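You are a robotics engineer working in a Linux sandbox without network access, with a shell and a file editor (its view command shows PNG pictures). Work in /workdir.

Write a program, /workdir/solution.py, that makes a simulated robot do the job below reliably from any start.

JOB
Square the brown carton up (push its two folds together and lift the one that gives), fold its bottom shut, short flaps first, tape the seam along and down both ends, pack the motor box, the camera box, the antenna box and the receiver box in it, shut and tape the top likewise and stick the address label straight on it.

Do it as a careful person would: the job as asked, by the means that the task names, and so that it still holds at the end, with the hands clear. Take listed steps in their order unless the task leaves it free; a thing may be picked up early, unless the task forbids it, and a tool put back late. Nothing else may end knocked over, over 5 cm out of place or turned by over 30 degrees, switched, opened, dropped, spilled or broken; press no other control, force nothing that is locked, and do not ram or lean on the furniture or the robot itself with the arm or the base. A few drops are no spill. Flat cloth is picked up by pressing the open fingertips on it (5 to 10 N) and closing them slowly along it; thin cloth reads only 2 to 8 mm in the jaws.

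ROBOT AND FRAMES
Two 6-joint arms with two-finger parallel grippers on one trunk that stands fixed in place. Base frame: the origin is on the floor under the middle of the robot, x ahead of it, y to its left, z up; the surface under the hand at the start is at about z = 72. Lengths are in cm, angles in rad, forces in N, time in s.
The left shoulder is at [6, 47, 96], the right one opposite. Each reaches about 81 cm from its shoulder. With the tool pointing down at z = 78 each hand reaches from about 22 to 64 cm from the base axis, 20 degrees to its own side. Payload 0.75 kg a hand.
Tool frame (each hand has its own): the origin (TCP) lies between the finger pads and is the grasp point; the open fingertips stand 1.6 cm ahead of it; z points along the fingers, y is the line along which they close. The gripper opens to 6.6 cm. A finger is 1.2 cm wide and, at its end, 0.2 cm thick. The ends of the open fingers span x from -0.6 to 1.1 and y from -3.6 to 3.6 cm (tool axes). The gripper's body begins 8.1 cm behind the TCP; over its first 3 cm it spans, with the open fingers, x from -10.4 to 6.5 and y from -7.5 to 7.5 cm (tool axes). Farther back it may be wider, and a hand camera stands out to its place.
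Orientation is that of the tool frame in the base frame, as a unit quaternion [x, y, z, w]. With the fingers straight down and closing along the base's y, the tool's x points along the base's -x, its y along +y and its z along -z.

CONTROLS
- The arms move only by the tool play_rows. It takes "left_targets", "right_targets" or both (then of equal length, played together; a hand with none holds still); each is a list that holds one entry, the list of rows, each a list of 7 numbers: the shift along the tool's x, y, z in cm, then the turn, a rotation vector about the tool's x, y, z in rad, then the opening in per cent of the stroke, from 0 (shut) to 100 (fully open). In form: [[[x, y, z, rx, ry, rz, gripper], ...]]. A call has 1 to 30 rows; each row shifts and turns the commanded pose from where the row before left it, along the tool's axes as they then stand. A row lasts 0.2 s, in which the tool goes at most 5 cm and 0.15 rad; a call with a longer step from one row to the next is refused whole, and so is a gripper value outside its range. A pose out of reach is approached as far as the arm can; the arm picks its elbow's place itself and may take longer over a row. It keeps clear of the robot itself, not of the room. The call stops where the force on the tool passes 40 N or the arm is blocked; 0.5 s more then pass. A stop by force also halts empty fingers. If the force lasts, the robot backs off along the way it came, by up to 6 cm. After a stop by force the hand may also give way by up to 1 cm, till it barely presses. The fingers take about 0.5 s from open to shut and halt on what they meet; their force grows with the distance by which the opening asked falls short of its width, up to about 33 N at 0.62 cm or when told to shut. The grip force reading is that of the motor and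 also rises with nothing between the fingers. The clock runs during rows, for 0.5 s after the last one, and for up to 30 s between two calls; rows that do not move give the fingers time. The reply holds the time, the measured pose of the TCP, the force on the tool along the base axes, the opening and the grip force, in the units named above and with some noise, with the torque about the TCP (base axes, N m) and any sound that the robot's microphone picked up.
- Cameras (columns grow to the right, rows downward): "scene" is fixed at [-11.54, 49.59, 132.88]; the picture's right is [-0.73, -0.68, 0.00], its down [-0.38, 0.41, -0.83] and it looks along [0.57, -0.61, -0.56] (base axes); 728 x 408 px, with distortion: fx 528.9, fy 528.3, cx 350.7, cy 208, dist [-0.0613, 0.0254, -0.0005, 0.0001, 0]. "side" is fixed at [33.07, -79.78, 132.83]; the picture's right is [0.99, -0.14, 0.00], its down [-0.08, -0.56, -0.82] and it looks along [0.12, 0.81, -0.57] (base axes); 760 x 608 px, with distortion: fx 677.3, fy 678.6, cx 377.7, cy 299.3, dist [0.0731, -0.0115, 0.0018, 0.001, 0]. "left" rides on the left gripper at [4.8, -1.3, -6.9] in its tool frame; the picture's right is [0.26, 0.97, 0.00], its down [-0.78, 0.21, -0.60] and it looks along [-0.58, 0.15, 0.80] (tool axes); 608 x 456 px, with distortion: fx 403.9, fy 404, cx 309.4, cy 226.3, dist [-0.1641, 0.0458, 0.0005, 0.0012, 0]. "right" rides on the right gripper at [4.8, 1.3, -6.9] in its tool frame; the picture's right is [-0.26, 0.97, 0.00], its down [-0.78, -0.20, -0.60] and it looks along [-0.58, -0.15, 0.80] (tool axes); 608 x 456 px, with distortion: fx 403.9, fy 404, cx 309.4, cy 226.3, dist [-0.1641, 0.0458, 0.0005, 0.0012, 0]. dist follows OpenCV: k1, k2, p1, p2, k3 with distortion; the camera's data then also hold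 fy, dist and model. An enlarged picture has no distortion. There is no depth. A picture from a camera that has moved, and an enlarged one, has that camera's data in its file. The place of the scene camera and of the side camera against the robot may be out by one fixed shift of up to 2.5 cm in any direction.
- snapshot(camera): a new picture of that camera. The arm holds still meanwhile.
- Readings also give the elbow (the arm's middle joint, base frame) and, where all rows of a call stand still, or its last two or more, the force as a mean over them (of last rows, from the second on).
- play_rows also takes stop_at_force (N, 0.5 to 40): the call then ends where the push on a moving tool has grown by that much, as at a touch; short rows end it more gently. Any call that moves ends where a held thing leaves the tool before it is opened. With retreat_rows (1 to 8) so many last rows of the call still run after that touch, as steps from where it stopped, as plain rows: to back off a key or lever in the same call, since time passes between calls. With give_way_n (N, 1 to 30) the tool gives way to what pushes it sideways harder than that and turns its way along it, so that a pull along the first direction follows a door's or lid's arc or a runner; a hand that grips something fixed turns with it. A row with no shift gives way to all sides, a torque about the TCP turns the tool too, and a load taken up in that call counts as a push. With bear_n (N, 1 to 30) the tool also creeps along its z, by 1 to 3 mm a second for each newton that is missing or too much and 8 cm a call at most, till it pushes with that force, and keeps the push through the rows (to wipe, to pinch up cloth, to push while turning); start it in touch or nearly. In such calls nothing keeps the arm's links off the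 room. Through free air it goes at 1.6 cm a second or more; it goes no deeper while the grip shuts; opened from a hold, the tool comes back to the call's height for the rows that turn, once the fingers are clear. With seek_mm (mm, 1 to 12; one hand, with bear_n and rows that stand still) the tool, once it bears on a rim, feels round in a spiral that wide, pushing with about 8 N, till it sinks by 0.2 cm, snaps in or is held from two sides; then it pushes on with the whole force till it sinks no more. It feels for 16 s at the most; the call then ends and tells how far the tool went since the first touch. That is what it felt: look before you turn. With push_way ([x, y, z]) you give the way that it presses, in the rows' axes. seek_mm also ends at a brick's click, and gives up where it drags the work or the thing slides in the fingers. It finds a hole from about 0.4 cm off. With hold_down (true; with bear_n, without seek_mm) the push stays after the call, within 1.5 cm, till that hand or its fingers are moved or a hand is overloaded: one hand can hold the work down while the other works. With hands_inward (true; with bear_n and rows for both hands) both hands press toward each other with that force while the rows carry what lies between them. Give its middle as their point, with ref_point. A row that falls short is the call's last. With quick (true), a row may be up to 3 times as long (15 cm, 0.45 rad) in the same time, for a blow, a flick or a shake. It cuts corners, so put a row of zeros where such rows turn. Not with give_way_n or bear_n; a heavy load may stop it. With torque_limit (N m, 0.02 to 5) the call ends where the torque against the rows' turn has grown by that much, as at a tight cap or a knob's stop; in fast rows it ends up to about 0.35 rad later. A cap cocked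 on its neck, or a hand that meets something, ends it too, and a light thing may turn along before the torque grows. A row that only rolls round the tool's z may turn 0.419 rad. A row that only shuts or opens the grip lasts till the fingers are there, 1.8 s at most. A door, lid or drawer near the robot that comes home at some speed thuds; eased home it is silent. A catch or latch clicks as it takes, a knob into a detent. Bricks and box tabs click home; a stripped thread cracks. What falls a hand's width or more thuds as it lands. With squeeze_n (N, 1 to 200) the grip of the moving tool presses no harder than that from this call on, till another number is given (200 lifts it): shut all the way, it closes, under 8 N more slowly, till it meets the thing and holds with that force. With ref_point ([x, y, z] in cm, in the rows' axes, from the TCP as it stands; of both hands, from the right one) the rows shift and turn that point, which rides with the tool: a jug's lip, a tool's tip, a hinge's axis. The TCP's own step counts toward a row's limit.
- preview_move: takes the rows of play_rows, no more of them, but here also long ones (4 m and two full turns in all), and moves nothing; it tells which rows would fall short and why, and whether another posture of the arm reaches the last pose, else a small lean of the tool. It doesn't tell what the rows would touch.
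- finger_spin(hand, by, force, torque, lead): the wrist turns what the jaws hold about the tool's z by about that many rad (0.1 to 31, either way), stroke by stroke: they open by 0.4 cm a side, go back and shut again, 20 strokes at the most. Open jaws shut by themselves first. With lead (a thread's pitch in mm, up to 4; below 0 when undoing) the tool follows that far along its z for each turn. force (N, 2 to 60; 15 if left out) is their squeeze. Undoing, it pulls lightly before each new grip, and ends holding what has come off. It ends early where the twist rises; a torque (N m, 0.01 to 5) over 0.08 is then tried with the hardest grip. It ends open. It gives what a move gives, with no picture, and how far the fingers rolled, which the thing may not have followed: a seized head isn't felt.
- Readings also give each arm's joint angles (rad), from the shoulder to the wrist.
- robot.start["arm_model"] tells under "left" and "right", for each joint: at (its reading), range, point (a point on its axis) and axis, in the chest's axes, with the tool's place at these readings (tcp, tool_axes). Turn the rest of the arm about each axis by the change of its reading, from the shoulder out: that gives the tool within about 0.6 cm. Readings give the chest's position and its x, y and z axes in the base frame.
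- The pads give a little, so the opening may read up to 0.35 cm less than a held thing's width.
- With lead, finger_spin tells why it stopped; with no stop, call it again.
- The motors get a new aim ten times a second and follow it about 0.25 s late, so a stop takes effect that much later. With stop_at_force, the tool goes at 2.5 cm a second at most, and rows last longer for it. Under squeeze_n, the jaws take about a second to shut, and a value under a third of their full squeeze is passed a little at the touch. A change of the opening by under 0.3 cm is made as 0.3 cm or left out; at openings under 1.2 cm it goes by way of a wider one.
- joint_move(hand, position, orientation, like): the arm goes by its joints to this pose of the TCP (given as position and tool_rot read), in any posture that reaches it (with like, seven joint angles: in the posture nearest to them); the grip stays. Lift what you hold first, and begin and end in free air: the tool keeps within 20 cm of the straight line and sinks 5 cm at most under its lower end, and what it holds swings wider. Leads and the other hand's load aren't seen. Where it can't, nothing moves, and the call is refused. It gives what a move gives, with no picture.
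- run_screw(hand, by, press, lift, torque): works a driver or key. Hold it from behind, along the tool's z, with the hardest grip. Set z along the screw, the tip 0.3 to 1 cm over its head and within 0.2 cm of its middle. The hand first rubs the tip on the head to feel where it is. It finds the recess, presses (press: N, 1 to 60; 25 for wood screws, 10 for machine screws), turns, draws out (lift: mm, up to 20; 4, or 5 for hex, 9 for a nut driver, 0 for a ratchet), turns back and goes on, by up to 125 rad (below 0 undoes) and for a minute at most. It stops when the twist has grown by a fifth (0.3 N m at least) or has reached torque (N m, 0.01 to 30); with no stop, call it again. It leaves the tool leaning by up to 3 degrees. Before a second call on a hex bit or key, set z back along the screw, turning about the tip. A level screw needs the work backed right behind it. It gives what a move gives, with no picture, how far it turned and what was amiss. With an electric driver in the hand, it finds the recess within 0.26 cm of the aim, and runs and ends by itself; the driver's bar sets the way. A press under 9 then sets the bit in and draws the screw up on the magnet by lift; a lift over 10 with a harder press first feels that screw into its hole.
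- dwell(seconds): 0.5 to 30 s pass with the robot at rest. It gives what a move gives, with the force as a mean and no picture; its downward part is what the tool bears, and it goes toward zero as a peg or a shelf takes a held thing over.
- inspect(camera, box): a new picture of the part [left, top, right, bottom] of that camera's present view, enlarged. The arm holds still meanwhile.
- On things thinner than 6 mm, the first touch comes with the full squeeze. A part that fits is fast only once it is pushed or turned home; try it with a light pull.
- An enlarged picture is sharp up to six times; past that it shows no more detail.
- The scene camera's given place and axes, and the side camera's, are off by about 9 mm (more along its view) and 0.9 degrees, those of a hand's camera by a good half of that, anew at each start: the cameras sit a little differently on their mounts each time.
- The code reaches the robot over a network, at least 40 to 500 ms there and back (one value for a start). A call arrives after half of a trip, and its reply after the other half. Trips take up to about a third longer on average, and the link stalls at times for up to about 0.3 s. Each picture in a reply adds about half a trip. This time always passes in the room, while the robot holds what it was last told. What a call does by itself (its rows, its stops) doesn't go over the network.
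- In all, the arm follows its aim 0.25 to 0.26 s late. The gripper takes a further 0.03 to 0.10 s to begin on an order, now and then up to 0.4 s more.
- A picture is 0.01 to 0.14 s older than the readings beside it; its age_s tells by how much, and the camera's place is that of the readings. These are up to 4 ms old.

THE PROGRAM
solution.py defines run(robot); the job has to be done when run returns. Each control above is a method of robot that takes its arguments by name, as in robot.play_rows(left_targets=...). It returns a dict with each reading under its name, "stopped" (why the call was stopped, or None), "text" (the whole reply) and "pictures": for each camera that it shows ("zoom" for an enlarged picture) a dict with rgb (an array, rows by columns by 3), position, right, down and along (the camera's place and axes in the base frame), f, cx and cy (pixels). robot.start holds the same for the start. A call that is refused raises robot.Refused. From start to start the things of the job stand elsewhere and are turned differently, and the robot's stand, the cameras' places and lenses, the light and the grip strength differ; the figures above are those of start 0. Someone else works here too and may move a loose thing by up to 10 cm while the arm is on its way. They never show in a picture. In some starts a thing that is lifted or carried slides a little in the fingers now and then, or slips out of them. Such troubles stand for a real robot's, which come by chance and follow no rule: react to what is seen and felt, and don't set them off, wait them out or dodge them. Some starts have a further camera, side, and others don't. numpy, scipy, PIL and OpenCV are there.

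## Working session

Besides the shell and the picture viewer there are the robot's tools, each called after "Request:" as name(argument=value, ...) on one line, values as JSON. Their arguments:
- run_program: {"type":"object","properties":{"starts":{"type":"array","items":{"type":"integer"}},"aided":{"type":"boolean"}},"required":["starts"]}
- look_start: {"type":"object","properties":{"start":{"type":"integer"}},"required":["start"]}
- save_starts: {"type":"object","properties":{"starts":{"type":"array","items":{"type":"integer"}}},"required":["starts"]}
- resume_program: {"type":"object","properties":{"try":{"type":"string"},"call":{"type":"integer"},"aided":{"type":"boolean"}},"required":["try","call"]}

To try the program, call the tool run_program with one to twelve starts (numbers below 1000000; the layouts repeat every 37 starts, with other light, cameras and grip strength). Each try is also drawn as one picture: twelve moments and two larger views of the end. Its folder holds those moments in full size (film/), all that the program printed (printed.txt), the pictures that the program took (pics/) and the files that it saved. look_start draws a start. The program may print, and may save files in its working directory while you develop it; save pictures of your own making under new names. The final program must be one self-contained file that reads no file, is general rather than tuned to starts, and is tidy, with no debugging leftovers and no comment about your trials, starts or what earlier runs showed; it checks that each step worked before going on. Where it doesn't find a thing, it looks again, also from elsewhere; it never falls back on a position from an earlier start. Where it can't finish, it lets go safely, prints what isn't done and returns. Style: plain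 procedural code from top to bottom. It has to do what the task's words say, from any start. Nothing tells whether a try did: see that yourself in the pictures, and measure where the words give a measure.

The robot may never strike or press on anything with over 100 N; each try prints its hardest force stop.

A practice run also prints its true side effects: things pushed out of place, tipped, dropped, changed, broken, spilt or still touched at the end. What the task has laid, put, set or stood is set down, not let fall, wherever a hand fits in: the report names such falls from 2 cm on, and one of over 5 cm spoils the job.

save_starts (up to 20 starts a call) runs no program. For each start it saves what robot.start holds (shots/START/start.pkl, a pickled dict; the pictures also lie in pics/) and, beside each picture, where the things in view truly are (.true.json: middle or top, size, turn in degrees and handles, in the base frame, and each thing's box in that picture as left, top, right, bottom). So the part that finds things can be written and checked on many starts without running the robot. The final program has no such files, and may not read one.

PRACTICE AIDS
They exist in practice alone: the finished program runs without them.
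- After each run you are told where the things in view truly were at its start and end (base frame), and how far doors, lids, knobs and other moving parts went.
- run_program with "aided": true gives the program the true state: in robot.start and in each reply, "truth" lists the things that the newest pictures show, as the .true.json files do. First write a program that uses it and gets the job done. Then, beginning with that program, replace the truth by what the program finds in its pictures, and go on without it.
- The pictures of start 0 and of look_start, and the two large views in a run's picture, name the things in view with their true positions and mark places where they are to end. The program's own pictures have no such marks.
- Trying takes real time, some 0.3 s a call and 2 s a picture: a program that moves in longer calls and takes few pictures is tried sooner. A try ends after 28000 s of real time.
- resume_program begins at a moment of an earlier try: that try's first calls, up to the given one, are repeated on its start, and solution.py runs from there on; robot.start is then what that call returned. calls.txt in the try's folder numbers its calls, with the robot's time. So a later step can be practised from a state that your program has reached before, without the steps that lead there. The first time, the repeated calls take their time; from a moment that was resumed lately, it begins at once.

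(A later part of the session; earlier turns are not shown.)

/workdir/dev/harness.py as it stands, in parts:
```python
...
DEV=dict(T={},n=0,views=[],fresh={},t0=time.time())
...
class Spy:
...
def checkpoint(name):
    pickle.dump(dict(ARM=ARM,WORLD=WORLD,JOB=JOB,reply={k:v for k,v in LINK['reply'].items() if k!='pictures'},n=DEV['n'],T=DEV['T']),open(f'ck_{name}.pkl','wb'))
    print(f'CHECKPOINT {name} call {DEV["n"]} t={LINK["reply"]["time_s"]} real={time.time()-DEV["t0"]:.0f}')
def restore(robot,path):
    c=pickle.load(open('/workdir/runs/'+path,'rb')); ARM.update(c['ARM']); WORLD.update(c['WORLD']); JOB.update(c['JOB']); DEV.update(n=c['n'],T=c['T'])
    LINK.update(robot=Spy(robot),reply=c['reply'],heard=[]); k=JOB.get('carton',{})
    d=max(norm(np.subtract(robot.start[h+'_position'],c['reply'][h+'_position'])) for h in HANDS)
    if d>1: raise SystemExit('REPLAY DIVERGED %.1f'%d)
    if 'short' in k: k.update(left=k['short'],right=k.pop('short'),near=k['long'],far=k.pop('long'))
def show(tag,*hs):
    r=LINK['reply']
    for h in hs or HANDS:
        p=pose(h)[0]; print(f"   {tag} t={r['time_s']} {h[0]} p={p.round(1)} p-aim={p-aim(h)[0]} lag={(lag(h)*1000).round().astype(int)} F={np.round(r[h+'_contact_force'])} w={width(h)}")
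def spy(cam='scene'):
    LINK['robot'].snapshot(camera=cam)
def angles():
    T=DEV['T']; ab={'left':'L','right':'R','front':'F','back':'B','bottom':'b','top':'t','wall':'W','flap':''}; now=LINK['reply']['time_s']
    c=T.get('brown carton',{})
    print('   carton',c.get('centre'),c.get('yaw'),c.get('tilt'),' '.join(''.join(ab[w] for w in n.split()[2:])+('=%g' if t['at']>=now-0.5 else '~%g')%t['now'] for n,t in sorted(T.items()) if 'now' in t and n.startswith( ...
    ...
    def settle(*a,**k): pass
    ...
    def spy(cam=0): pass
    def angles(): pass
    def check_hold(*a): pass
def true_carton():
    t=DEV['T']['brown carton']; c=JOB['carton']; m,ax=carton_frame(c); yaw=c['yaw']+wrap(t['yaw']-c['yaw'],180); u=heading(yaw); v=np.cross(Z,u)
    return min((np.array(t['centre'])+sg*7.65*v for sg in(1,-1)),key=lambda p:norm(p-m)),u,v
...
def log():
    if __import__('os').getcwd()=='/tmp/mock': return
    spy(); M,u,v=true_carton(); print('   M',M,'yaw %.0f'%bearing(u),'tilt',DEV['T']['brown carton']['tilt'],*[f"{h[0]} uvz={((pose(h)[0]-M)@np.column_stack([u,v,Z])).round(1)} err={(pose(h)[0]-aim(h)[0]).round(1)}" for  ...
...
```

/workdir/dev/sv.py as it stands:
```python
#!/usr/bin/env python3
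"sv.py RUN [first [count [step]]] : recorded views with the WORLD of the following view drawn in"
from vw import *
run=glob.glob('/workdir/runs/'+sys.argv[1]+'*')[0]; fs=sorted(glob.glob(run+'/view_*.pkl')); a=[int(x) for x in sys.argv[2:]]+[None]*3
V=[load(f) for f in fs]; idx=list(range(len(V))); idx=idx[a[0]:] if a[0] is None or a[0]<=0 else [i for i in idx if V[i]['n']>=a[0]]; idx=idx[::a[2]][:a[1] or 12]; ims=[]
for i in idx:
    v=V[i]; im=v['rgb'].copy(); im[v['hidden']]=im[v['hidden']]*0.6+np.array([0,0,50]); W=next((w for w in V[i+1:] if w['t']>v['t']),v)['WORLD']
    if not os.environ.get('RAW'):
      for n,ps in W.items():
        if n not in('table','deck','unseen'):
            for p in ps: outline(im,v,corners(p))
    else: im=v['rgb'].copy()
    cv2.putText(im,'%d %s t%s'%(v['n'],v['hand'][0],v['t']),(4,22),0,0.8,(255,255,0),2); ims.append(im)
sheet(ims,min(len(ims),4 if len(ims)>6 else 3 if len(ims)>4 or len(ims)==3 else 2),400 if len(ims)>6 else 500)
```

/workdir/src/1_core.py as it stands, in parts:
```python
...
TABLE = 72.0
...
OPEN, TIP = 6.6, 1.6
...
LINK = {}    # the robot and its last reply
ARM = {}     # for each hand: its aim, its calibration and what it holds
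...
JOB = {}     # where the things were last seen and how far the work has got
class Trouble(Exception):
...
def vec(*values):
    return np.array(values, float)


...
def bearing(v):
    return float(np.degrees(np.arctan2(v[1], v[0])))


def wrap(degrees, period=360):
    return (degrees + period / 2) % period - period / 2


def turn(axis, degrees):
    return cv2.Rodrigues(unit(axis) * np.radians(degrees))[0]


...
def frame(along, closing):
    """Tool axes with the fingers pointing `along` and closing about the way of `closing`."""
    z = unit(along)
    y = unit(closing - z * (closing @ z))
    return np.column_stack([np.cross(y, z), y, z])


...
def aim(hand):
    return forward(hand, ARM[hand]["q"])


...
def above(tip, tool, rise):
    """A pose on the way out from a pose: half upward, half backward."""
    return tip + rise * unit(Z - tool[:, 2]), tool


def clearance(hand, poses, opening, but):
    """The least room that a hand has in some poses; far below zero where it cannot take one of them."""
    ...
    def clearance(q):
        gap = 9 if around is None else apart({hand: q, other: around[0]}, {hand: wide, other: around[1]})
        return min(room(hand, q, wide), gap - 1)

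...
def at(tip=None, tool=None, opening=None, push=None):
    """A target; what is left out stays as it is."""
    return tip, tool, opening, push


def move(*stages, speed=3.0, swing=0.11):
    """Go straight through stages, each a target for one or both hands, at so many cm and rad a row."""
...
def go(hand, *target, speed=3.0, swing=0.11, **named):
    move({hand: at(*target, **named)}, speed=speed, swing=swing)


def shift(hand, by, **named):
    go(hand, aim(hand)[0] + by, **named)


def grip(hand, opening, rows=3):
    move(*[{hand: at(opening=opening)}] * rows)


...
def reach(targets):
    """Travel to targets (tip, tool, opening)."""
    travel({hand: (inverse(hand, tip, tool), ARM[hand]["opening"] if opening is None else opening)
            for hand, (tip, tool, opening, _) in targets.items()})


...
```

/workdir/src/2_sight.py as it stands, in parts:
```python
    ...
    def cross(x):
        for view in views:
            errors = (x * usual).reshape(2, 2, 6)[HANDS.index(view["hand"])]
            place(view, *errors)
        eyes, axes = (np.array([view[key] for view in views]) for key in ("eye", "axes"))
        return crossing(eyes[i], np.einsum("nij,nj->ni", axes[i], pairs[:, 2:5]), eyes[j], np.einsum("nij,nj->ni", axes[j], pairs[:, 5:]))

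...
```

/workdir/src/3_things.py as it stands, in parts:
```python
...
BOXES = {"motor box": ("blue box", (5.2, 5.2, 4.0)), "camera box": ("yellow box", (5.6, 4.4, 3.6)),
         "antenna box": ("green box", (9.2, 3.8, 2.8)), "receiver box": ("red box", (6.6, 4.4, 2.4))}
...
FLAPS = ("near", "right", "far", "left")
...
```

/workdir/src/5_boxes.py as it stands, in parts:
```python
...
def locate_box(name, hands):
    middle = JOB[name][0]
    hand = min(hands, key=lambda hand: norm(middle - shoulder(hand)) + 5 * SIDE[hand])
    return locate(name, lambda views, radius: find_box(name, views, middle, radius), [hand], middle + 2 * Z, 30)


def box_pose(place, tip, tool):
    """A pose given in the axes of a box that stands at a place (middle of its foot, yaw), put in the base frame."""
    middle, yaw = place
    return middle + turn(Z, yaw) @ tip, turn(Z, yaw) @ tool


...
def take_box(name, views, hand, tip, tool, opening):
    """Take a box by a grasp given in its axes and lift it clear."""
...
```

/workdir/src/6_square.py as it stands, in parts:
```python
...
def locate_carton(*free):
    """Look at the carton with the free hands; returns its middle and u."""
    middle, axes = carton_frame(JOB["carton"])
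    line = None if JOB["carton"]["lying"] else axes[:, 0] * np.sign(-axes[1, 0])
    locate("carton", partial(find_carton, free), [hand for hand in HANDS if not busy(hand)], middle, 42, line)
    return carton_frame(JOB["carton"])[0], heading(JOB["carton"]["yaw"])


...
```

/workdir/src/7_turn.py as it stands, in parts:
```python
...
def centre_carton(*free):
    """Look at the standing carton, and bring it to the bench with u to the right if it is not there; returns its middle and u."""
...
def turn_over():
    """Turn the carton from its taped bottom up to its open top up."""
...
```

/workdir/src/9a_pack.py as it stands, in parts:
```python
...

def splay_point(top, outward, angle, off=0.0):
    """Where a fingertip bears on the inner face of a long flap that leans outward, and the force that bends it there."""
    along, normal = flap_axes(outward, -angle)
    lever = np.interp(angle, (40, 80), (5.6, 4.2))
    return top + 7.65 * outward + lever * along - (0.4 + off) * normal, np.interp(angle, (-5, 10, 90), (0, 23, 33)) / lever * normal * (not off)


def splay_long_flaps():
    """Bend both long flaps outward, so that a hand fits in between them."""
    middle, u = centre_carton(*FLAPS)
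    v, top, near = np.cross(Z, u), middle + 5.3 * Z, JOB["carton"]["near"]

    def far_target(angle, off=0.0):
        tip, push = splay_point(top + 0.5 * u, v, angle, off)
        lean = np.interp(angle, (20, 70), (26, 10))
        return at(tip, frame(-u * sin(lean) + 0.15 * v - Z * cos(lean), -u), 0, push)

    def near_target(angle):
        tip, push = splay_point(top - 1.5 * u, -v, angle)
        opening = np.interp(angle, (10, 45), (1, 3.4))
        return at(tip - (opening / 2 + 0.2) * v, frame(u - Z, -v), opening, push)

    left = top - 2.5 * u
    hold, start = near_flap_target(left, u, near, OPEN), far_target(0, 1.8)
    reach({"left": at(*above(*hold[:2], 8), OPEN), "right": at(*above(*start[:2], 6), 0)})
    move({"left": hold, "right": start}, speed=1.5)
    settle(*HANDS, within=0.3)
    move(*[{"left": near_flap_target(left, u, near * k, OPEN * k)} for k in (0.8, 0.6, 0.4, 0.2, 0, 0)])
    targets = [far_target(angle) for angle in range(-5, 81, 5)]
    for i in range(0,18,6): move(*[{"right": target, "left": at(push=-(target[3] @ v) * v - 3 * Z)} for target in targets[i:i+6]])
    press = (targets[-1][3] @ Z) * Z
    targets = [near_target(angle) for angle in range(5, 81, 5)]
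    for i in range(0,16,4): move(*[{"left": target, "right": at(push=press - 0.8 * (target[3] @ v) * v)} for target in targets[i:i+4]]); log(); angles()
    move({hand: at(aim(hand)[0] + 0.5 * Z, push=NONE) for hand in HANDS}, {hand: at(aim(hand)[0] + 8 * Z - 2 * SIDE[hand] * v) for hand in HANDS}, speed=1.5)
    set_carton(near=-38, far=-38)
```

Request:
resume_program(try="083_start0", call=369, aided=true)

```text
start 0: the program ran to its end; ended at 640 s after 26 calls; force stops 0; side effects: ct motor is still touched; ct camera is still touched; ct antenna is still touched; ct receiver is still touched; picture: runs/091_start0/film.png
truly, at the start (base frame, cm): brown carton middle [44.3, -10.8, 72.2], turned -108.0 degrees; motor box middle [37.4, 23.9, 74.0], turned 157.0 degrees; brown carton inside top [40.1, -9.4, 79.8], turned -108.0 degrees; camera box middle [31.3, 6.9, 73.8], turned 117.0 degrees; antenna box middle [46.6, 22.0, 73.4], turned -79.0 degrees; receiver box middle [41.0, 9.2, 73.2], turned 88.0 degrees; address label middle [56.1, 13.2, 79.5], turned -66.0 degrees; label feeder middle [59.6, 14.8, 75.7], turned -66.0 degrees; brown carton left bottom flap middle [37.3, -4.9, 72.8], turned to 0.0 degrees (shut 90.0, open 0.0); brown carton back bottom flap middle [31.3, -22.4, 73.1], turned to 0.0 degrees (shut 90.0, open 0.0); brown carton front bottom flap middle [35.9, -8.1, 72.2], turned to 0.0 degrees (shut 90.0, open 0.0); brown carton back wall middle [39.8, -25.1, 73.1], turned to 178.0 degrees (shut 90.0, open 0.0); brown carton right bottom flap middle [30.6, -25.8, 72.4], turned to -0.0 degrees (shut 90.0, open 0.0); brown carton left wall middle [45.4, -7.5, 72.8], turned to 2.0 degrees (shut 90.0, open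 0.0); brown carton right wall middle [38.7, -28.4, 72.4], turned to 2.0 degrees (shut 90.0, open 0.0); brown carton back top flap middle [48.2, -27.8, 73.1], turned to 0.0 degrees (shut 90.0, open 0.0)
truly, at the end (base frame, cm): brown carton middle [30.3, -10.1, 77.2], turned 93.0 degrees; motor box middle [13.9, 4.6, 85.3], turned 89.0 degrees; brown carton inside top [37.9, -9.6, 72.8], turned 93.0 degrees; camera box middle [14.1, -5.1, 85.1], turned 178.0 degrees; antenna box middle [4.0, 4.7, 84.7], turned 179.0 degrees; receiver box middle [3.9, -4.9, 84.5], turned -1.0 degrees; address label middle [56.1, 13.2, 79.5], turned -66.0 degrees; brown carton front top flap middle [27.9, -10.2, 85.3], turned to -38.2 degrees (shut 90.0, open 0.0); brown carton right top flap middle [37.3, 1.6, 85.7], turned to 1.4 degrees (shut 90.0, open 0.0); brown carton left top flap middle [38.6, -20.6, 85.7], turned to 1.4 degrees (shut 90.0, open 0.0); brown carton right wall middle [37.3, 1.7, 77.2], turned to 88.8 degrees (shut 90.0, open 0.0); brown carton left wall middle [38.6, -20.6, 77.2], turned to 88.8 degrees (shut 90.0, open 0.0); brown carton back top flap middle [48.3, -8.7, 84.9], turned to -46.4 degrees (shut 90.0, open 0.0); brown carton right bottom flap middle [37.6, -2.1, 72.8], turned to 93.9 degrees (shut 90.0, open 0.0); brown carton front bottom flap middle [34.1, -9.9, 72.2], turned to 90.5 degrees (shut 90.0, open 0.0); brown carton left bottom flap middle [38.3, -16.8, 72.8], turned to 94.2 degrees (shut 90.0, open 0.0)
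truly, parts that move: brown carton left bottom flap turns from 90 (shut) to 0 (open) degrees: 0 at the start, 0 to 95.4 on the way, 94.2 at the end; brown carton back bottom flap turns from 90 (shut) to 0 (open) degrees: 0 at the start, 0 to 90.6 on the way, 90.5 at the end; brown carton front bottom flap turns from 90 (shut) to 0 (open) degrees: 0 at the start, 0 to 90.6 on the way, 90.5 at the end; brown carton back wall turns from 90 (shut) to 0 (open) degrees: 178 at the start, 91.2 to 178 on the way, 91.2 at the end; brown carton right bottom flap turns from 90 (shut) to 0 (open) degrees: -0 at the start, -0 to 96.9 on the way, 93.9 at the end; brown carton left wall turns from 90 (shut) to 0 (open) degrees: 2 at the start, 2 to 88.8 on the way, 88.8 at the end; brown carton right wall turns from 90 (shut) to 0 (open) degrees: 2 at the start, 2 to 88.8 on the way, 88.8 at the end; brown carton back top flap turns from 90 (shut) to 0 (open) degrees: 0 at the start, -81.5 to 0 on the way, -46.4 at the end
     606.2 carton  x 38.0 y -8.8 yaw -88.7 N0 R0 F0 L0 err [-0.   0.5  0.3] yaw 1.3 q=0.92 cpu 1.0
   M [37.85 -9.93 77.2 ] yaw -88 tilt 90 l uvz=[-2.7 -9.7 10.8] err=[ 0.3 -0.  -0.2] r uvz=[-0.4 11.9  6.1] err=[ 0.  -0.1 -0.6]
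   carton [30.2, -10.2, 77.2] 92.0 90 Bb=90.5 Bt=-79.3 BW=91.2 Fb=90.5 Ft=-11.5 Lb=94.7 Lt=1.4 LW=88.8 Rb~95.8 Rt=1.4 RW=88.8
   M [37.75 -9.73 77.2 ] yaw -88 tilt 90 l uvz=[ -2.7 -11.4  10.4] err=[1.  0.2 0.3] r uvz=[-0.2 11.9  6. ] err=[-0.1 -0.  -0.7]
   carton [30.1, -10.0, 77.2] 92.0 90 Bb=90.5 Bt=-81 BW=91.2 Fb=90.5 Ft=-21.9 Lb=94.6 Lt=1.4 LW=88.8 Rb~95.8 Rt=1.4 RW=88.8
   M [37.65 -9.73 77.2 ] yaw -88 tilt 90 l uvz=[ -2.6 -13.1   8.4] err=[ 0.1  0.  -0. ] r uvz=[-0.2 12.1  6. ] err=[-0.  -0.1 -0.7]
   carton [30.0, -10.0, 77.2] 92.0 90 Bb=90.5 Bt=-81.3 BW=91.2 Fb=90.5 Ft=-50.9 Lb=94.5 Lt=1.4 LW=88.8 Rb~95.8 Rt=1.4 RW=88.8
   M [37.65 -9.73 77.2 ] yaw -88 tilt 90 l uvz=[ -2.7 -13.7   6.2] err=[-0.5  0.1 -0.5] r uvz=[-0.2 12.   6. ] err=[-0.1 -0.  -0.7]
   carton [30.0, -10.0, 77.2] 92.0 90 Bb=90.5 Bt=-81.5 BW=91.2 Fb=90.5 Ft=-77.8 Lb=94.4 Lt=1.4 LW=88.8 Rb~95.8 Rt=1.4 RW=88.8
   M [37.94 -9.7  77.2 ] yaw -87 tilt 90 l uvz=[ -2.7 -11.5  14.4] err=[-0.  -0.  -0.3] r uvz=[-0.1  9.9 13.9] err=[ 0.1  0.  -0.8]
   carton [30.3, -10.1, 77.2] 93.0 90 Bb=90.5 Bt=-46.4 BW=91.2 Fb=90.5 Ft=-38.2 Lb=94.2 Lt=1.4 LW=88.8 Rb~95.8 Rt=1.4 RW=88.8
CHECKPOINT splayed call 389 t=631.1 real=24
     634.9 carton NOT FOUND x 37.9 y -8.9 yaw -85.3 N-38 R0 F-38 L0 err [-0.   0.5  0.3] yaw 1.7 q=0.94 cpu 0.7
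     639.4 carton  x 38.1 y -9.0 yaw -85.6 N-38 R6 F-56 L0 err [0.2 0.5 0.3] yaw 1.4 q=0.95 cpu 1.2
END t 639.4 calls 395 real 33
```

```bash
cd /workdir && python3 - <<'E'
s=open('src/9a_pack.py').read()
a=s.index("    for i in range(0,18,6)"); b=s.index("    move({hand: at(aim(hand)[0] + 0.5 * Z")
s=s[:a]+'''    move(*[{"right": target, "left": at(push=-(target[3] @ v) * v - 3 * Z)} for target in targets])
    press = (targets[-1][3] @ Z) * Z
    move(*[{"left": target, "right": at(push=press - 0.8 * (target[3] @ v) * v)} for target in map(near_target, range(5, 81, 5))])
'''+s[b:]
s=s.replace('''
def splay_point''','''
PACKING = {"motor box": (3.7, -3.0), "camera box": (3.7, 3.4), "antenna box": (-4.7, -2.9), "receiver box": (-3.9, 2.6)}
FLOOR = TABLE + 0.8


def splay_point''',1)
s+='''

def pack_box(name):
    """Set a box down in its corner of the carton; the hand leans toward the middle, where there is room for it."""
    middle, u = centre_carton(*FLAPS)
    (along, across), size, v = PACKING[name], vec(*BOXES[name][1]), np.cross(Z, u)
    views = locate_box(name, ["right"])
    grasps = [(Z * max(size[2] - 1.8, 0.9) - (abs(along) - 2.75) * end * X, frame(-Z, -end * Y)) for end in (1, -1)]
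    opening = min(size[1] + 2.2, OPEN)
    tip, tool = max(grasps, key=lambda grasp: min(1, clearance("right", [above(*box_pose(JOB[name], *grasp), rise) for rise in (0, 6)], opening, (name, "deck")))
                    - 0.1 * box_pose(JOB[name], *grasp)[1][0, 0])
    take_box(name, views, "right", tip, tool, opening)
    axes = turn(u, 12.5 * np.sign(across)) @ turn(Z, bearing(along * tool[0, 0] * u))
    foot = vec(*middle[:2], FLOOR + 0.11 * size[1]) + along * u + across * v
    tip, tool = foot + axes @ tip, axes @ tool
    reach({"right": at(tip + 21 * Z, tool)})
    go("right", tip + 12 * Z)
    settle("right"); log()
    go("right", tip + 2 * Z, speed=1.5); log()
    go("right", tip - 0.2 * Z, speed=0.6); log(); show('down','right')
    check_hold("right", name)
    ARM["right"]["load"] = None
    grip("right", size[1] + 1)
    go("right", tip + 19 * Z, speed=2); log()
    JOB[name] = foot, None
'''
open('src/9a_pack.py','w').write(s)
E
cat >> dev/harness.py <<'E'
def boxes():
    if __import__('os').getcwd()=='/tmp/mock': return
    M,u,v=true_carton()
    for n in BOXES:
        t=DEV['T'][n]; print('   ',n,((np.array(t['centre'])-M)@np.column_stack([u,v,Z])+(0,0,M[2]-BOXES[n][1][2]/2)).round(1),'yaw %.0f'%wrap(t['yaw']-bearing(u),180),'tilt',t.get('tilt'),'' if n in DEV['fresh'] else 'OLD',end=';')
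    print()
E
cat > dev/m6.py <<'E'
def main(robot):
    restore(robot,'091_start0/ck_splayed.pkl')
    for n in BOXES: pack_box(n); spy('right'); boxes()
    checkpoint('packed'); locate_carton(*FLAPS); angles()
E
dev/mk dev/m6.py && python3 dev/mock.py 0 091_start0/ck_splayed.pkl | tail -20
```

```text
05:35:07
   down t=654.6 r p=[ 35.5 -11.6  75.3] p-aim=[0. 0. 0.] lag=[  0 -33  -9  -3  11   4] F=[ 2.  1. -7.] w=0.0
   down t=683.1 r p=[ 41.1 -11.5  74.8] p-aim=[0. 0. 0.] lag=[  0 -33  -9   4  13  -4] F=[ 2.  1. -7.] w=0.0
   down t=711.4 r p=[35.3 -6.1 74. ] p-aim=[0. 0. 0.] lag=[  0 -32  -8  -5  11   5] F=[ 2.  1. -7.] w=0.0
   down t=741.1 r p=[40.4 -6.  74. ] p-aim=[0. 0. 0.] lag=[  0 -32  -7   1  13  -4] F=[ 2.  1. -7.] w=0.0
CHECKPOINT packed call 441 t=745.1 real=3
END t 750.6 calls 442 real 3
MOCK OK 53 calls 750.6 s
```

Request:
resume_program(try="091_start0", call=389, aided=true)

```text
start 0: the program crashed; ended at 624 s after 0 calls; force stops 0; side effects: ct motor is still touched; ct camera is still touched; ct antenna is still touched; ct receiver is still touched; picture: runs/092_start0/film.png
truly, at the start (base frame, cm): brown carton middle [44.3, -10.8, 72.2], turned -108.0 degrees; motor box middle [37.4, 23.9, 74.0], turned 157.0 degrees; brown carton inside top [40.1, -9.4, 79.8], turned -108.0 degrees; camera box middle [31.3, 6.9, 73.8], turned 117.0 degrees; antenna box middle [46.6, 22.0, 73.4], turned -79.0 degrees; receiver box middle [41.0, 9.2, 73.2], turned 88.0 degrees; address label middle [56.1, 13.2, 79.5], turned -66.0 degrees; label feeder middle [59.6, 14.8, 75.7], turned -66.0 degrees; brown carton left bottom flap middle [37.3, -4.9, 72.8], turned to 0.0 degrees (shut 90.0, open 0.0); brown carton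 back bottom flap middle [31.3, -22.4, 73.1], turned to 0.0 degrees (shut 90.0, open 0.0); brown carton front bottom flap middle [35.9, -8.1, 72.2], turned to 0.0 degrees (shut 90.0, open 0.0); brown carton back wall middle [39.8, -25.1, 73.1], turned to 178.0 degrees (shut 90.0, open 0.0); brown carton right bottom flap middle [30.6, -25.8, 72.4], turned to -0.0 degrees (shut 90.0, open 0.0); brown carton left wall middle [45.4, -7.5, 72.8], turned to 2.0 degrees (shut 90.0, open 0.0); brown carton right wall middle [38.7, -28.4, 72.4], turned to 2.0 degrees (shut 90.0, open 0.0); brown carton back top flap middle [48.2, -27.8, 73.1], turned to 0.0 degrees (shut 90.0, open 0.0)
truly, at the end (base frame, cm): brown carton middle [46.2, -11.7, 84.6], turned 93.0 degrees; motor box middle [13.9, 4.6, 85.3], turned 89.0 degrees; brown carton inside top [38.5, -12.0, 89.1], turned 93.0 degrees; camera box middle [14.1, -5.1, 85.1], turned 178.0 degrees; antenna box middle [4.0, 4.7, 84.7], turned 179.0 degrees; receiver box middle [3.9, -4.9, 84.5], turned -1.0 degrees; address label middle [56.1, 13.2, 79.5], turned -66.0 degrees; brown carton right bottom flap middle [38.1, -4.5, 88.9], turned to 96.3 degrees (shut 90.0, open 0.0); brown carton back bottom flap middle [34.7, -11.9, 89.7], turned to 90.4 degrees (shut 90.0, open 0.0); brown carton right wall middle [38.0, -0.7, 84.6], turned to 88.7 degrees (shut 90.0, open 0.0); brown carton back wall middle [30.8, -12.0, 84.6], turned to 91.3 degrees (shut 90.0, open 0.0); brown carton left bottom flap middle [38.9, -19.2, 88.9], turned to 96.2 degrees (shut 90.0, open 0.0); brown carton front bottom flap middle [42.4, -11.8, 89.7], turned to 90.5 degrees (shut 90.0, open 0.0); brown carton left wall middle [39.0, -23.0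, 84.6], turned to 88.7 degrees (shut 90.0, open 0.0); brown carton right top flap middle [38.0, -0.7, 76.2], turned to -0.0 degrees (shut 90.0, open 0.0); brown carton back top flap middle [30.8, -12.0, 75.8], turned to -0.7 degrees (shut 90.0, open 0.0)
truly, parts that move: brown carton left bottom flap turns from 90 (shut) to 0 (open) degrees: 0 at the start, 0 to 96.2 on the way, 96.2 at the end; brown carton back bottom flap turns from 90 (shut) to 0 (open) degrees: 0 at the start, 0 to 90.4 on the way, 90.4 at the end; brown carton front bottom flap turns from 90 (shut) to 0 (open) degrees: 0 at the start, 0 to 90.5 on the way, 90.5 at the end; brown carton back wall turns from 90 (shut) to 0 (open) degrees: 178 at the start, 91.3 to 178 on the way, 91.3 at the end; brown carton right bottom flap turns from 90 (shut) to 0 (open) degrees: -0 at the start, -0 to 96.4 on the way, 96.3 at the end; brown carton left wall turns from 90 (shut) to 0 (open) degrees: 2 at the start, 2 to 88.7 on the way, 88.7 at the end; brown carton right wall turns from 90 (shut) to 0 (open) degrees: 2 at the start, 2 to 88.7 on the way, 88.7 at the end; brown carton back top flap turns from 90 (shut) to 0 (open) degrees: 0 at the start, -0.8 to 0 on the way, -0.7 at the end
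REPLAY DIVERGED 30.3
```

```bash
cd /workdir && cp dev/m6.py dev/m7.py && cat > dev/m6.py <<'E'
def main(robot):
    print(robot.start['text'][:1300]); LINK.update(robot=Spy(robot),reply=robot.start); spy(); spy('right'); spy('side'); print(DEV['T']['red tape gun'])
E
dev/mk dev/m6.py; grep -E "^(319|320|321) " runs/092_start0/calls.txt runs/091_start0/calls.txt runs/084_start0/calls.txt
```

```text
05:36:23
runs/092_start0/calls.txt:319 513.6 s play_rows
runs/092_start0/calls.txt:320 519.0 s play_rows
runs/092_start0/calls.txt:321 521.1 s play_rows
runs/091_start0/calls.txt:319 513.6 s play_rows
runs/091_start0/calls.txt:320 519.0 s play_rows
runs/091_start0/calls.txt:321 521.1 s play_rows
runs/084_start0/calls.txt:319 513.6 s play_rows
runs/084_start0/calls.txt:320 516.3 s play_rows
runs/084_start0/calls.txt:321 518.3 s play_rows
```

Request:
resume_program(try="092_start0", call=321, aided=true)

```text
start 0: the program ran to its end; ended at 522 s after 3 calls; force stops 0; side effects: ct carton back bottom is still touched; ct carton front bottom is still touched; ct gun is still touched; ct motor is still touched; ct camera is still touched; ct antenna is still touched; picture: runs/093_start0/film.png
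truly, at the start (base frame, cm): brown carton middle [44.3, -10.8, 72.2], turned -108.0 degrees; motor box middle [37.4, 23.9, 74.0], turned 157.0 degrees; brown carton inside top [40.1, -9.4, 79.8], turned -108.0 degrees; camera box middle [31.3, 6.9, 73.8], turned 117.0 degrees; antenna box middle [46.6, 22.0, 73.4], turned -79.0 degrees; receiver box middle [41.0, 9.2, 73.2], turned 88.0 degrees; address label middle [56.1, 13.2, 79.5], turned -66.0 degrees; label feeder middle [59.6, 14.8, 75.7], turned -66.0 degrees; brown carton left bottom flap middle [37.3, -4.9, 72.8], turned to 0.0 degrees (shut 90.0, open 0.0); brown carton back bottom flap middle [31.3, -22.4, 73.1], turned to 0.0 degrees (shut 90.0, open 0.0); brown carton front bottom flap middle [35.9, -8.1, 72.2], turned to 0.0 degrees (shut 90.0, open 0.0); brown carton back wall middle [39.8, -25.1, 73.1], turned to 178.0 degrees (shut 90.0, open 0.0); brown carton right bottom flap middle [30.6, -25.8, 72.4], turned to -0.0 degrees (shut 90.0, open 0.0); brown carton left wall middle [45.4, -7.5, 72.8], turned to 2.0 degrees (shut 90.0, open 0.0); brown carton right wall middle [38.7, -28.4, 72.4], turned to 2.0 degrees (shut 90.0, open 0.0); brown carton back top flap middle [48.2, -27.8, 73.1], turned to 0.0 degrees (shut 90.0, open 0.0)
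truly, at the end (base frame, cm): brown carton middle [47.2, -9.9, 84.6], turned 90.0 degrees; motor box middle [13.9, 4.6, 85.3], turned 89.0 degrees; brown carton inside top [39.5, -9.8, 89.1], turned 90.0 degrees; camera box middle [14.1, -5.1, 85.1], turned 178.0 degrees; antenna box middle [4.0, 4.7, 84.7], turned 179.0 degrees; receiver box middle [3.9, -4.9, 84.5], turned -1.0 degrees; address label middle [56.1, 13.2, 79.5], turned -66.0 degrees; brown carton right bottom flap middle [39.5, -2.3, 88.8], turned to 97.2 degrees (shut 90.0, open 0.0); brown carton right wall middle [39.5, 1.5, 84.6], turned to 88.7 degrees (shut 90.0, open 0.0); brown carton back bottom flap middle [35.6, -9.5, 89.7], turned to 90.7 degrees (shut 90.0, open 0.0); red tape gun middle [60.0, -50.9, 94.8], turned -5.0 degrees; brown carton front bottom flap middle [43.4, -9.9, 89.7], turned to 90.6 degrees (shut 90.0, open 0.0); brown carton back wall middle [31.8, -9.5, 84.6], turned to 91.3 degrees (shut 90.0, open 0.0); brown carton right top flap middle [39.6, 1.5, 76.1], turned to -0.0 degrees (shut 90.0, open 0.0); brown carton left bottom flap middle [39.5, -17.1, 88.9], turned to 96.8 degrees (shut 90.0, open 0.0); brown carton back top flap middle [31.6, -9.5, 75.8], turned to -3.4 degrees (shut 90.0, open 0.0)
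truly, parts that move: brown carton left bottom flap turns from 90 (shut) to 0 (open) degrees: 0 at the start, 0 to 96.9 on the way, 96.8 at the end; brown carton back bottom flap turns from 90 (shut) to 0 (open) degrees: 0 at the start, 0 to 90.7 on the way, 90.7 at the end; brown carton front bottom flap turns from 90 (shut) to 0 (open) degrees: 0 at the start, 0 to 90.6 on the way, 90.6 at the end; brown carton back wall turns from 90 (shut) to 0 (open) degrees: 178 at the start, 91.3 to 178 on the way, 91.3 at the end; brown carton right bottom flap turns from 90 (shut) to 0 (open) degrees: -0 at the start, -0 to 97.2 on the way, 97.2 at the end; brown carton left wall turns from 90 (shut) to 0 (open) degrees: 2 at the start, 2 to 2 on the way, 2 at the end; brown carton right wall turns from 90 (shut) to 0 (open) degrees: 2 at the start, 2 to 88.7 on the way, 88.7 at the end; brown carton back top flap turns from 90 (shut) to 0 (open) degrees: 0 at the start, -3.4 to 0 on the way, -3.4 at the end
time_s: 521.1
left_position: [39.22, -0.0, 91.24]
left_tool_rot: [0.67, -0.639, 0.28, 0.254]
left_contact_force: [-1.6, 4.6, 22.2]
left_wrist_torque: [-0.05, 0.67, -0.32]
left_width: 5.04
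left_grasp_force: 1.0
left_joint angles: [0.798, 0.499, 0.0, 1.555, 0.867, 0.632, 1.813]
left_elbow: [19.68, 33.01, 119.51]
right_position: [54.87, -51.98, 100.73]
right_tool_rot: [0.042, 0.961, -0.019, 0.273]
right_contact_force: [16.1, -1.7, -5.4]
right_wrist_torque: [-0.1, -0.06, 0.02]
right_width: 2.16
right_grasp_force: 32.8
right_joint angles: [-0.098, 0.122, 0.0, 1.695, -0.012, 0.773, -0.005]
right_elbow: [15.49, -47.92, 125.12]
left joints allow a turn about the tool's z of: [4.712, -1.222]
right joints allow a turn about the tool's z of: [2.967, -2.967]
chest position: [-0.04, 0.02, 96.01]
chest axes: [[1.0, 0.0, 0.0002], [0.0, 1.0, 0.0], [-0.0002, 0.0, 1.0]]
{'name': 'red tape gun', 'centre': [60.0, -50.9, 94.8], 'size': [30.7, 12.5, 5.8], 'yaw': -5.0, 'tilt': 44, 'foot_top_z': [82.0, 107.5], 'handles': [[53.1, -52.0, 101.2]], 'at': 521.1}
END t 521.1 calls 3 real 7
```

```bash
cd /workdir && grep -E "^(367|368|369|370|371) " runs/092_start0/calls.txt; cat > dev/m6.py <<'E'
def main(robot):
    restore(robot,'083_start0/ck_bottom.pkl'); shift('left',0.5*Z); turn_over(); checkpoint('flipped'); splay_long_flaps(); log(); angles(); checkpoint('splayed')
    for n in BOXES: pack_box(n); spy('right'); boxes()
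    checkpoint('packed'); locate_carton(*FLAPS); angles()
E
dev/mk dev/m6.py
```

```text
367 597.9 s play_rows
368 600.7 s play_rows
369 601.9 s play_rows
370 599.5 s play_rows
371 599.6 s snapshot
05:37:16
```

Request:
resume_program(try="083_start0", call=357, aided=true)

```text
start 0: the program ran to its end; ended at 772 s after 125 calls; force stops 0; side effects: none; picture: runs/094_start0/film.png
truly, at the start (base frame, cm): brown carton middle [44.3, -10.8, 72.2], turned -108.0 degrees; motor box middle [37.4, 23.9, 74.0], turned 157.0 degrees; brown carton inside top [40.1, -9.4, 79.8], turned -108.0 degrees; camera box middle [31.3, 6.9, 73.8], turned 117.0 degrees; antenna box middle [46.6, 22.0, 73.4], turned -79.0 degrees; receiver box middle [41.0, 9.2, 73.2], turned 88.0 degrees; address label middle [56.1, 13.2, 79.5], turned -66.0 degrees; label feeder middle [59.6, 14.8, 75.7], turned -66.0 degrees; brown carton left bottom flap middle [37.3, -4.9, 72.8], turned to 0.0 degrees (shut 90.0, open 0.0); brown carton back bottom flap middle [31.3, -22.4, 73.1], turned to 0.0 degrees (shut 90.0, open 0.0); brown carton front bottom flap middle [35.9, -8.1, 72.2], turned to 0.0 degrees (shut 90.0, open 0.0); brown carton back wall middle [39.8, -25.1, 73.1], turned to 178.0 degrees (shut 90.0, open 0.0); brown carton right bottom flap middle [30.6, -25.8, 72.4], turned to -0.0 degrees (shut 90.0, open 0.0); brown carton left wall middle [45.4, -7.5, 72.8], turned to 2.0 degrees (shut 90.0, open 0.0); brown carton right wall middle [38.7, -28.4, 72.4], turned to 2.0 degrees (shut 90.0, open 0.0); brown carton back top flap middle [48.2, -27.8, 73.1], turned to 0.0 degrees (shut 90.0, open 0.0)
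truly, at the end (base frame, cm): brown carton middle [30.2, -10.0, 77.2], turned 91.0 degrees; motor box middle [34.7, -13.9, 74.7], turned -179.0 degrees; brown carton inside top [37.8, -9.8, 72.8], turned 91.0 degrees; camera box middle [41.7, -12.9, 74.5], turned -90.0 degrees; antenna box middle [34.2, -5.1, 74.1], turned 85.0 degrees; receiver box middle [40.6, -5.9, 73.9], turned -91.0 degrees; address label middle [56.1, 13.2, 79.5], turned -66.0 degrees; brown carton right top flap middle [37.6, 1.4, 85.7], turned to 1.4 degrees (shut 90.0, open 0.0); brown carton left top flap middle [38.1, -20.7, 85.7], turned to 1.4 degrees (shut 90.0, open 0.0); brown carton right wall middle [37.6, 1.5, 77.2], turned to 88.8 degrees (shut 90.0, open 0.0); brown carton left wall middle [38.1, -20.8, 77.2], turned to 88.8 degrees (shut 90.0, open 0.0); brown carton front top flap middle [27.9, -10.0, 85.4], turned to -37.0 degrees (shut 90.0, open 0.0); brown carton back top flap middle [48.2, -9.3, 85.0], turned to -44.8 degrees (shut 90.0, open 0.0); brown carton right bottom flap middle [37.7, -2.3, 72.6], turned to 90.0 degrees (shut 90.0, open 0.0); label feeder middle [59.6, 14.8, 75.7], turned -66.0 degrees; brown carton left bottom flap middle [37.9, -17.0, 72.6], turned to 90.0 degrees (shut 90.0, open 0.0)
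truly, parts that move: brown carton left bottom flap turns from 90 (shut) to 0 (open) degrees: 0 at the start, 0 to 96.9 on the way, 90 at the end; brown carton back bottom flap turns from 90 (shut) to 0 (open) degrees: 0 at the start, 0 to 90.8 on the way, 90.3 at the end; brown carton front bottom flap turns from 90 (shut) to 0 (open) degrees: 0 at the start, 0 to 90.6 on the way, 90.3 at the end; brown carton back wall turns from 90 (shut) to 0 (open) degrees: 178 at the start, 91.2 to 178 on the way, 91.2 at the end; brown carton right bottom flap turns from 90 (shut) to 0 (open) degrees: -0 at the start, -0 to 100.7 on the way, 90 at the end; brown carton left wall turns from 90 (shut) to 0 (open) degrees: 2 at the start, 2 to 88.8 on the way, 88.8 at the end; brown carton right wall turns from 90 (shut) to 0 (open) degrees: 2 at the start, 2 to 88.8 on the way, 88.8 at the end; brown carton back top flap turns from 90 (shut) to 0 (open) degrees: 0 at the start, -81.7 to 0 on the way, -44.8 at the end
 box [-15.2 -33.6  83.3] yaw 88 tilt 0 ;    receiver box [ -5.6 -33.9  83.3] yaw 88 tilt 0 ;
     702.6 carton  x 37.7 y -9.1 yaw -87.6 N-32 R0 F-38 L0 err [-0.2  0.6  0.3] yaw 1.4 q=0.95 cpu 0.8
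     707.2 antenna box err [-0.4  0.4] yaw -2.4 q=0.77 cpu 0.1 
     710.2 antenna box err [-0.2  0.3] yaw 0.9 q=0.80 cpu 0.1 
   M [37.85 -9.87 77.2 ] yaw -89 tilt 90 l uvz=[-49.2  -0.7  29. ] err=[-0.2  0.1 -0. ] r uvz=[-3.4 -2.8  9. ] err=[ 0.1 -0.1 -0. ]
   M [37.85 -9.87 77.2 ] yaw -89 tilt 90 l uvz=[-49.2  -0.7  28.9] err=[-0.3  0.1 -0. ] r uvz=[-3.3 -2.8 -1.1] err=[ 0.1 -0.1 -0.1]
   M [37.85 -9.87 77.2 ] yaw -89 tilt 90 l uvz=[-49.2  -0.8  28.9] err=[-0.3  0.1 -0.1] r uvz=[-3.5 -2.7 -3.1] err=[0.2 0.  0.1]
   down t=726.3 r p=[35.1 -6.4 74.1] p-aim=[0.22 0.01 0.12] lag=[2 2 1 3 2 4] F=[ 1. -1.  7.] w=3.61
   M [37.85 -9.87 77.2 ] yaw -89 tilt 90 l uvz=[-49.2  -0.8  28.9] err=[-0.3  0.1 -0. ] r uvz=[-3.3 -2.7 15.5] err=[ 0.3 -0.2 -0.5]
    motor box [ 4.  -3.2 72.7] yaw -90 tilt 0 ;    camera box [ 3.1  3.8 72.7] yaw -1 tilt 7 ;    antenna box [-4.8 -2.8 72.7] yaw 0 tilt 0 ;    receiver box [ -5.6 -33.9  83.3] yaw 88 tilt 0 ;
     736.1 carton  x 37.7 y -9.1 yaw -87.7 N-32 R0 F-38 L0 err [-0.2  0.6  0.3] yaw 1.3 q=0.95 cpu 1.0
     741.1 receiver box err [-0.3  0.4] yaw -0.1 q=0.80 cpu 0.1 
     745.0 receiver box err [-0.1  0.2] yaw 1.0 q=0.80 cpu 0.1 
   M [37.85 -9.87 77.2 ] yaw -89 tilt 90 l uvz=[-49.2  -0.8  29. ] err=[-0.3  0.1  0. ] r uvz=[-3.5  2.1  8.8] err=[-0.1 -0.1 -0.1]
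   M [37.85 -9.87 77.2 ] yaw -89 tilt 90 l uvz=[-49.2  -0.8  29. ] err=[-0.3  0.1  0. ] r uvz=[-3.5  2.2 -1. ] err=[-0. -0. -0.]
   M [37.85 -9.87 77.2 ] yaw -89 tilt 90 l uvz=[-49.2  -0.8  29. ] err=[-0.3  0.1  0. ] r uvz=[-3.4  2.6 -2.9] err=[ 0.4 -0.2  0.3]
   down t=760.0 r p=[40.4 -6.5 74.3] p-aim=[ 0.4  -0.17  0.31] lag=[ 8  8 -5  3  6 -3] F=[-6. -8.  9.] w=4.17
   M [37.85 -9.87 77.2 ] yaw -89 tilt 90 l uvz=[-49.2  -0.8  28.9] err=[-0.4  0.1 -0.1] r uvz=[-3.3  2.3 15.7] err=[ 0.1 -0.2 -0.3]
    motor box [ 4.  -3.2 72.7] yaw -90 tilt 0 ;    camera box [ 3.1  3.8 72.7] yaw -1 tilt 7 ;    antenna box [-4.8 -3.6 72.7] yaw -6 tilt 0 ;    receiver box [-3.9  2.8 72.7] yaw -2 tilt 0 ;
CHECKPOINT packed call 479 t=765.5 real=183
     771.6 carton  x 37.7 y -9.2 yaw -88.1 N-32 R0 F-38 L0 err [-0.2  0.6  0.3] yaw 0.9 q=0.95 cpu 1.2
   carton [30.2, -10.0, 77.2] 91.0 90 Bb~90.3 Bt=-44.8 BW~91.2 Fb~90.3 Ft=-37 Lb=90 Lt=1.4 LW=88.8 Rb=90 Rt=1.4 RW=88.8
END t 771.6 calls 482 real 188
```

```bash
cd /workdir && head -28 runs/094_start0/printed.txt | cut -c1-260; cd dev; RAW=1 python3 sv.py 094 -2
```

```text
     577.6 carton  x 38.9 y -9.2 yaw -89.7 err [-0.3  0.8  0.1] yaw 0.3 q=0.90 cpu 0.2
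CHECKPOINT flipped call 369 t=602.1 real=66
     606.4 carton  x 38.2 y -9.0 yaw -89.7 N0 R0 F0 L0 err [-0.1  0.4  0.3] yaw 1.3 q=0.92 cpu 1.3
   M [38.05 -9.87 77.2 ] yaw -89 tilt 90 l uvz=[ -2.4 -11.5  14.5] err=[-0.1 -0.1 -0.3] r uvz=[-0.   9.9 14. ] err=[ 0.  -0.2 -0.7]
   carton [30.4, -10.0, 77.2] 91.0 90 Bb=90.5 Bt=-44.8 BW=91.2 Fb=90.5 Ft=-37.1 Lb=94.5 Lt=1.4 LW=88.8 Rb~97 Rt=1.4 RW=88.8
CHECKPOINT splayed call 380 t=627.4 real=85
     631.2 carton NOT FOUND x 37.9 y -9.0 yaw -87.1 N-32 R0 F-38 L0 err [-0.2  0.6  0.3] yaw 1.9 q=0.95 cpu 1.0
     635.9 carton  x 38.2 y -9.3 yaw -87.1 N-32 R6 F-56 L0 err [0.2 0.4 0.3] yaw 1.9 q=0.95 cpu 1.2
     640.9 motor box err [-0.2  0.4] yaw 0.6 q=0.78 cpu 0.1 
     643.2 motor box err [-0.3  0.4] yaw 0.6 q=0.38 cpu 0.2 
   M [38.05 -9.87 77.2 ] yaw -89 tilt 90 l uvz=[-49.1  -1.   29. ] err=[-0.4  0.   0. ] r uvz=[ 2.2 -2.2 10.3] err=[ 0.  0. -0.]
   M [38.05 -9.87 77.2 ] yaw -89 tilt 90 l uvz=[-49.1  -1.   29. ] err=[-0.4  0.   0. ] r uvz=[ 2.1 -2.3  0.3] err=[-0.   0.1 -0.1]
   M [38.05 -9.87 77.2 ] yaw -89 tilt 90 l uvz=[-49.1  -1.   29. ] err=[-0.4 -0.   0. ] r uvz=[ 2.1 -2.3 -1.7] err=[-0.   0.1  0.2]
   down t=660.4 r p=[ 35.8 -12.   75.5] p-aim=[-0.02  0.15  0.16] lag=[-2  5 -2 -2  4 -3] F=[1. 2. 7.] w=5.01
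   M [38.05 -9.87 77.2 ] yaw -89 tilt 90 l uvz=[-49.1  -1.1  29.1] err=[-0.4 -0.   0.1] r uvz=[ 2.2 -2.4 16.8] err=[-0.2  0.  -0.5]
    motor box [ 3.8 -2.5 72.9] yaw -90 tilt 1 ;    camera box [ -5.2 -23.9  83.3] yaw 87 tilt 0 ;    antenna box [-15.2 -33.8  83.3] yaw 88 tilt 0 ;    receiver box [ -5.6 -34.1  83.3] yaw 88 tilt 0 ;
     669.4 carton  x 37.9 y -9.1 yaw -87.4 N-32 R0 F-38 L0 err [-0.1  0.5  0.3] yaw 1.6 q=0.95 cpu 1.1
     674.5 camera box err [-0.2  0.5] yaw 1.0 q=0.78 cpu 0.1 
     677.6 camera box err [-0.2  0.4] yaw 1.9 q=0.81 cpu 0.2 
   M [38.05 -9.87 77.2 ] yaw -89 tilt 90 l uvz=[-49.2  -0.9  28.9] err=[-0.3  0.1 -0.1] r uvz=[1.9 2.9 9.7] err=[-0.1  0.1 -0.1]
   M [38.05 -9.87 77.2 ] yaw -89 tilt 90 l uvz=[-49.2  -1.   28.9] err=[-0.3  0.1 -0. ] r uvz=[ 1.8  2.9 -0.1] err=[-0.1  0.2  0.1]
   M [38.05 -9.87 77.2 ] yaw -89 tilt 90 l uvz=[-49.2  -1.   28.9] err=[-0.3  0.1 -0. ] r uvz=[ 1.7  3.4 -1.5] err=[0.5 0.2 0.8]
   down t=693.7 r p=[ 41.5 -11.5  75.7] p-aim=[0.45 0.21 0.81] lag=[ 3 13  6  3 -3  7] F=[-2. -6. 14.] w=4.28
   M [37.85 -9.87 77.2 ] yaw -89 tilt 90 l uvz=[-49.2  -0.8  28.9] err=[-0.3  0.1 -0.1] r uvz=[ 1.8  3.1 16.6] err=[-0.1  0.2 -0.3]
    motor box [ 4.  -3.2 72.7] yaw -90 tilt 0 ;    camera box [ 3.1  3.8 72.7] yaw -1 tilt 7 ;    antenna box [-15.2 -33.6  83.3] yaw 88 tilt 0 ;    receiver box [ -5.6 -33.9  83.3] yaw 88 tilt 0 ;
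     702.6 carton  x 37.7 y -9.1 yaw -87.6 N-32 R0 F-38 L0 err [-0.2  0.6  0.3] yaw 1.4 q=0.95 cpu 0.8
     707.2 antenna box err [-0.4  0.4] yaw -2.4 q=0.77 cpu 0.1 
     710.2 antenna box err [-0.2  0.3] yaw 0.9 q=0.80 cpu 0.1 
```

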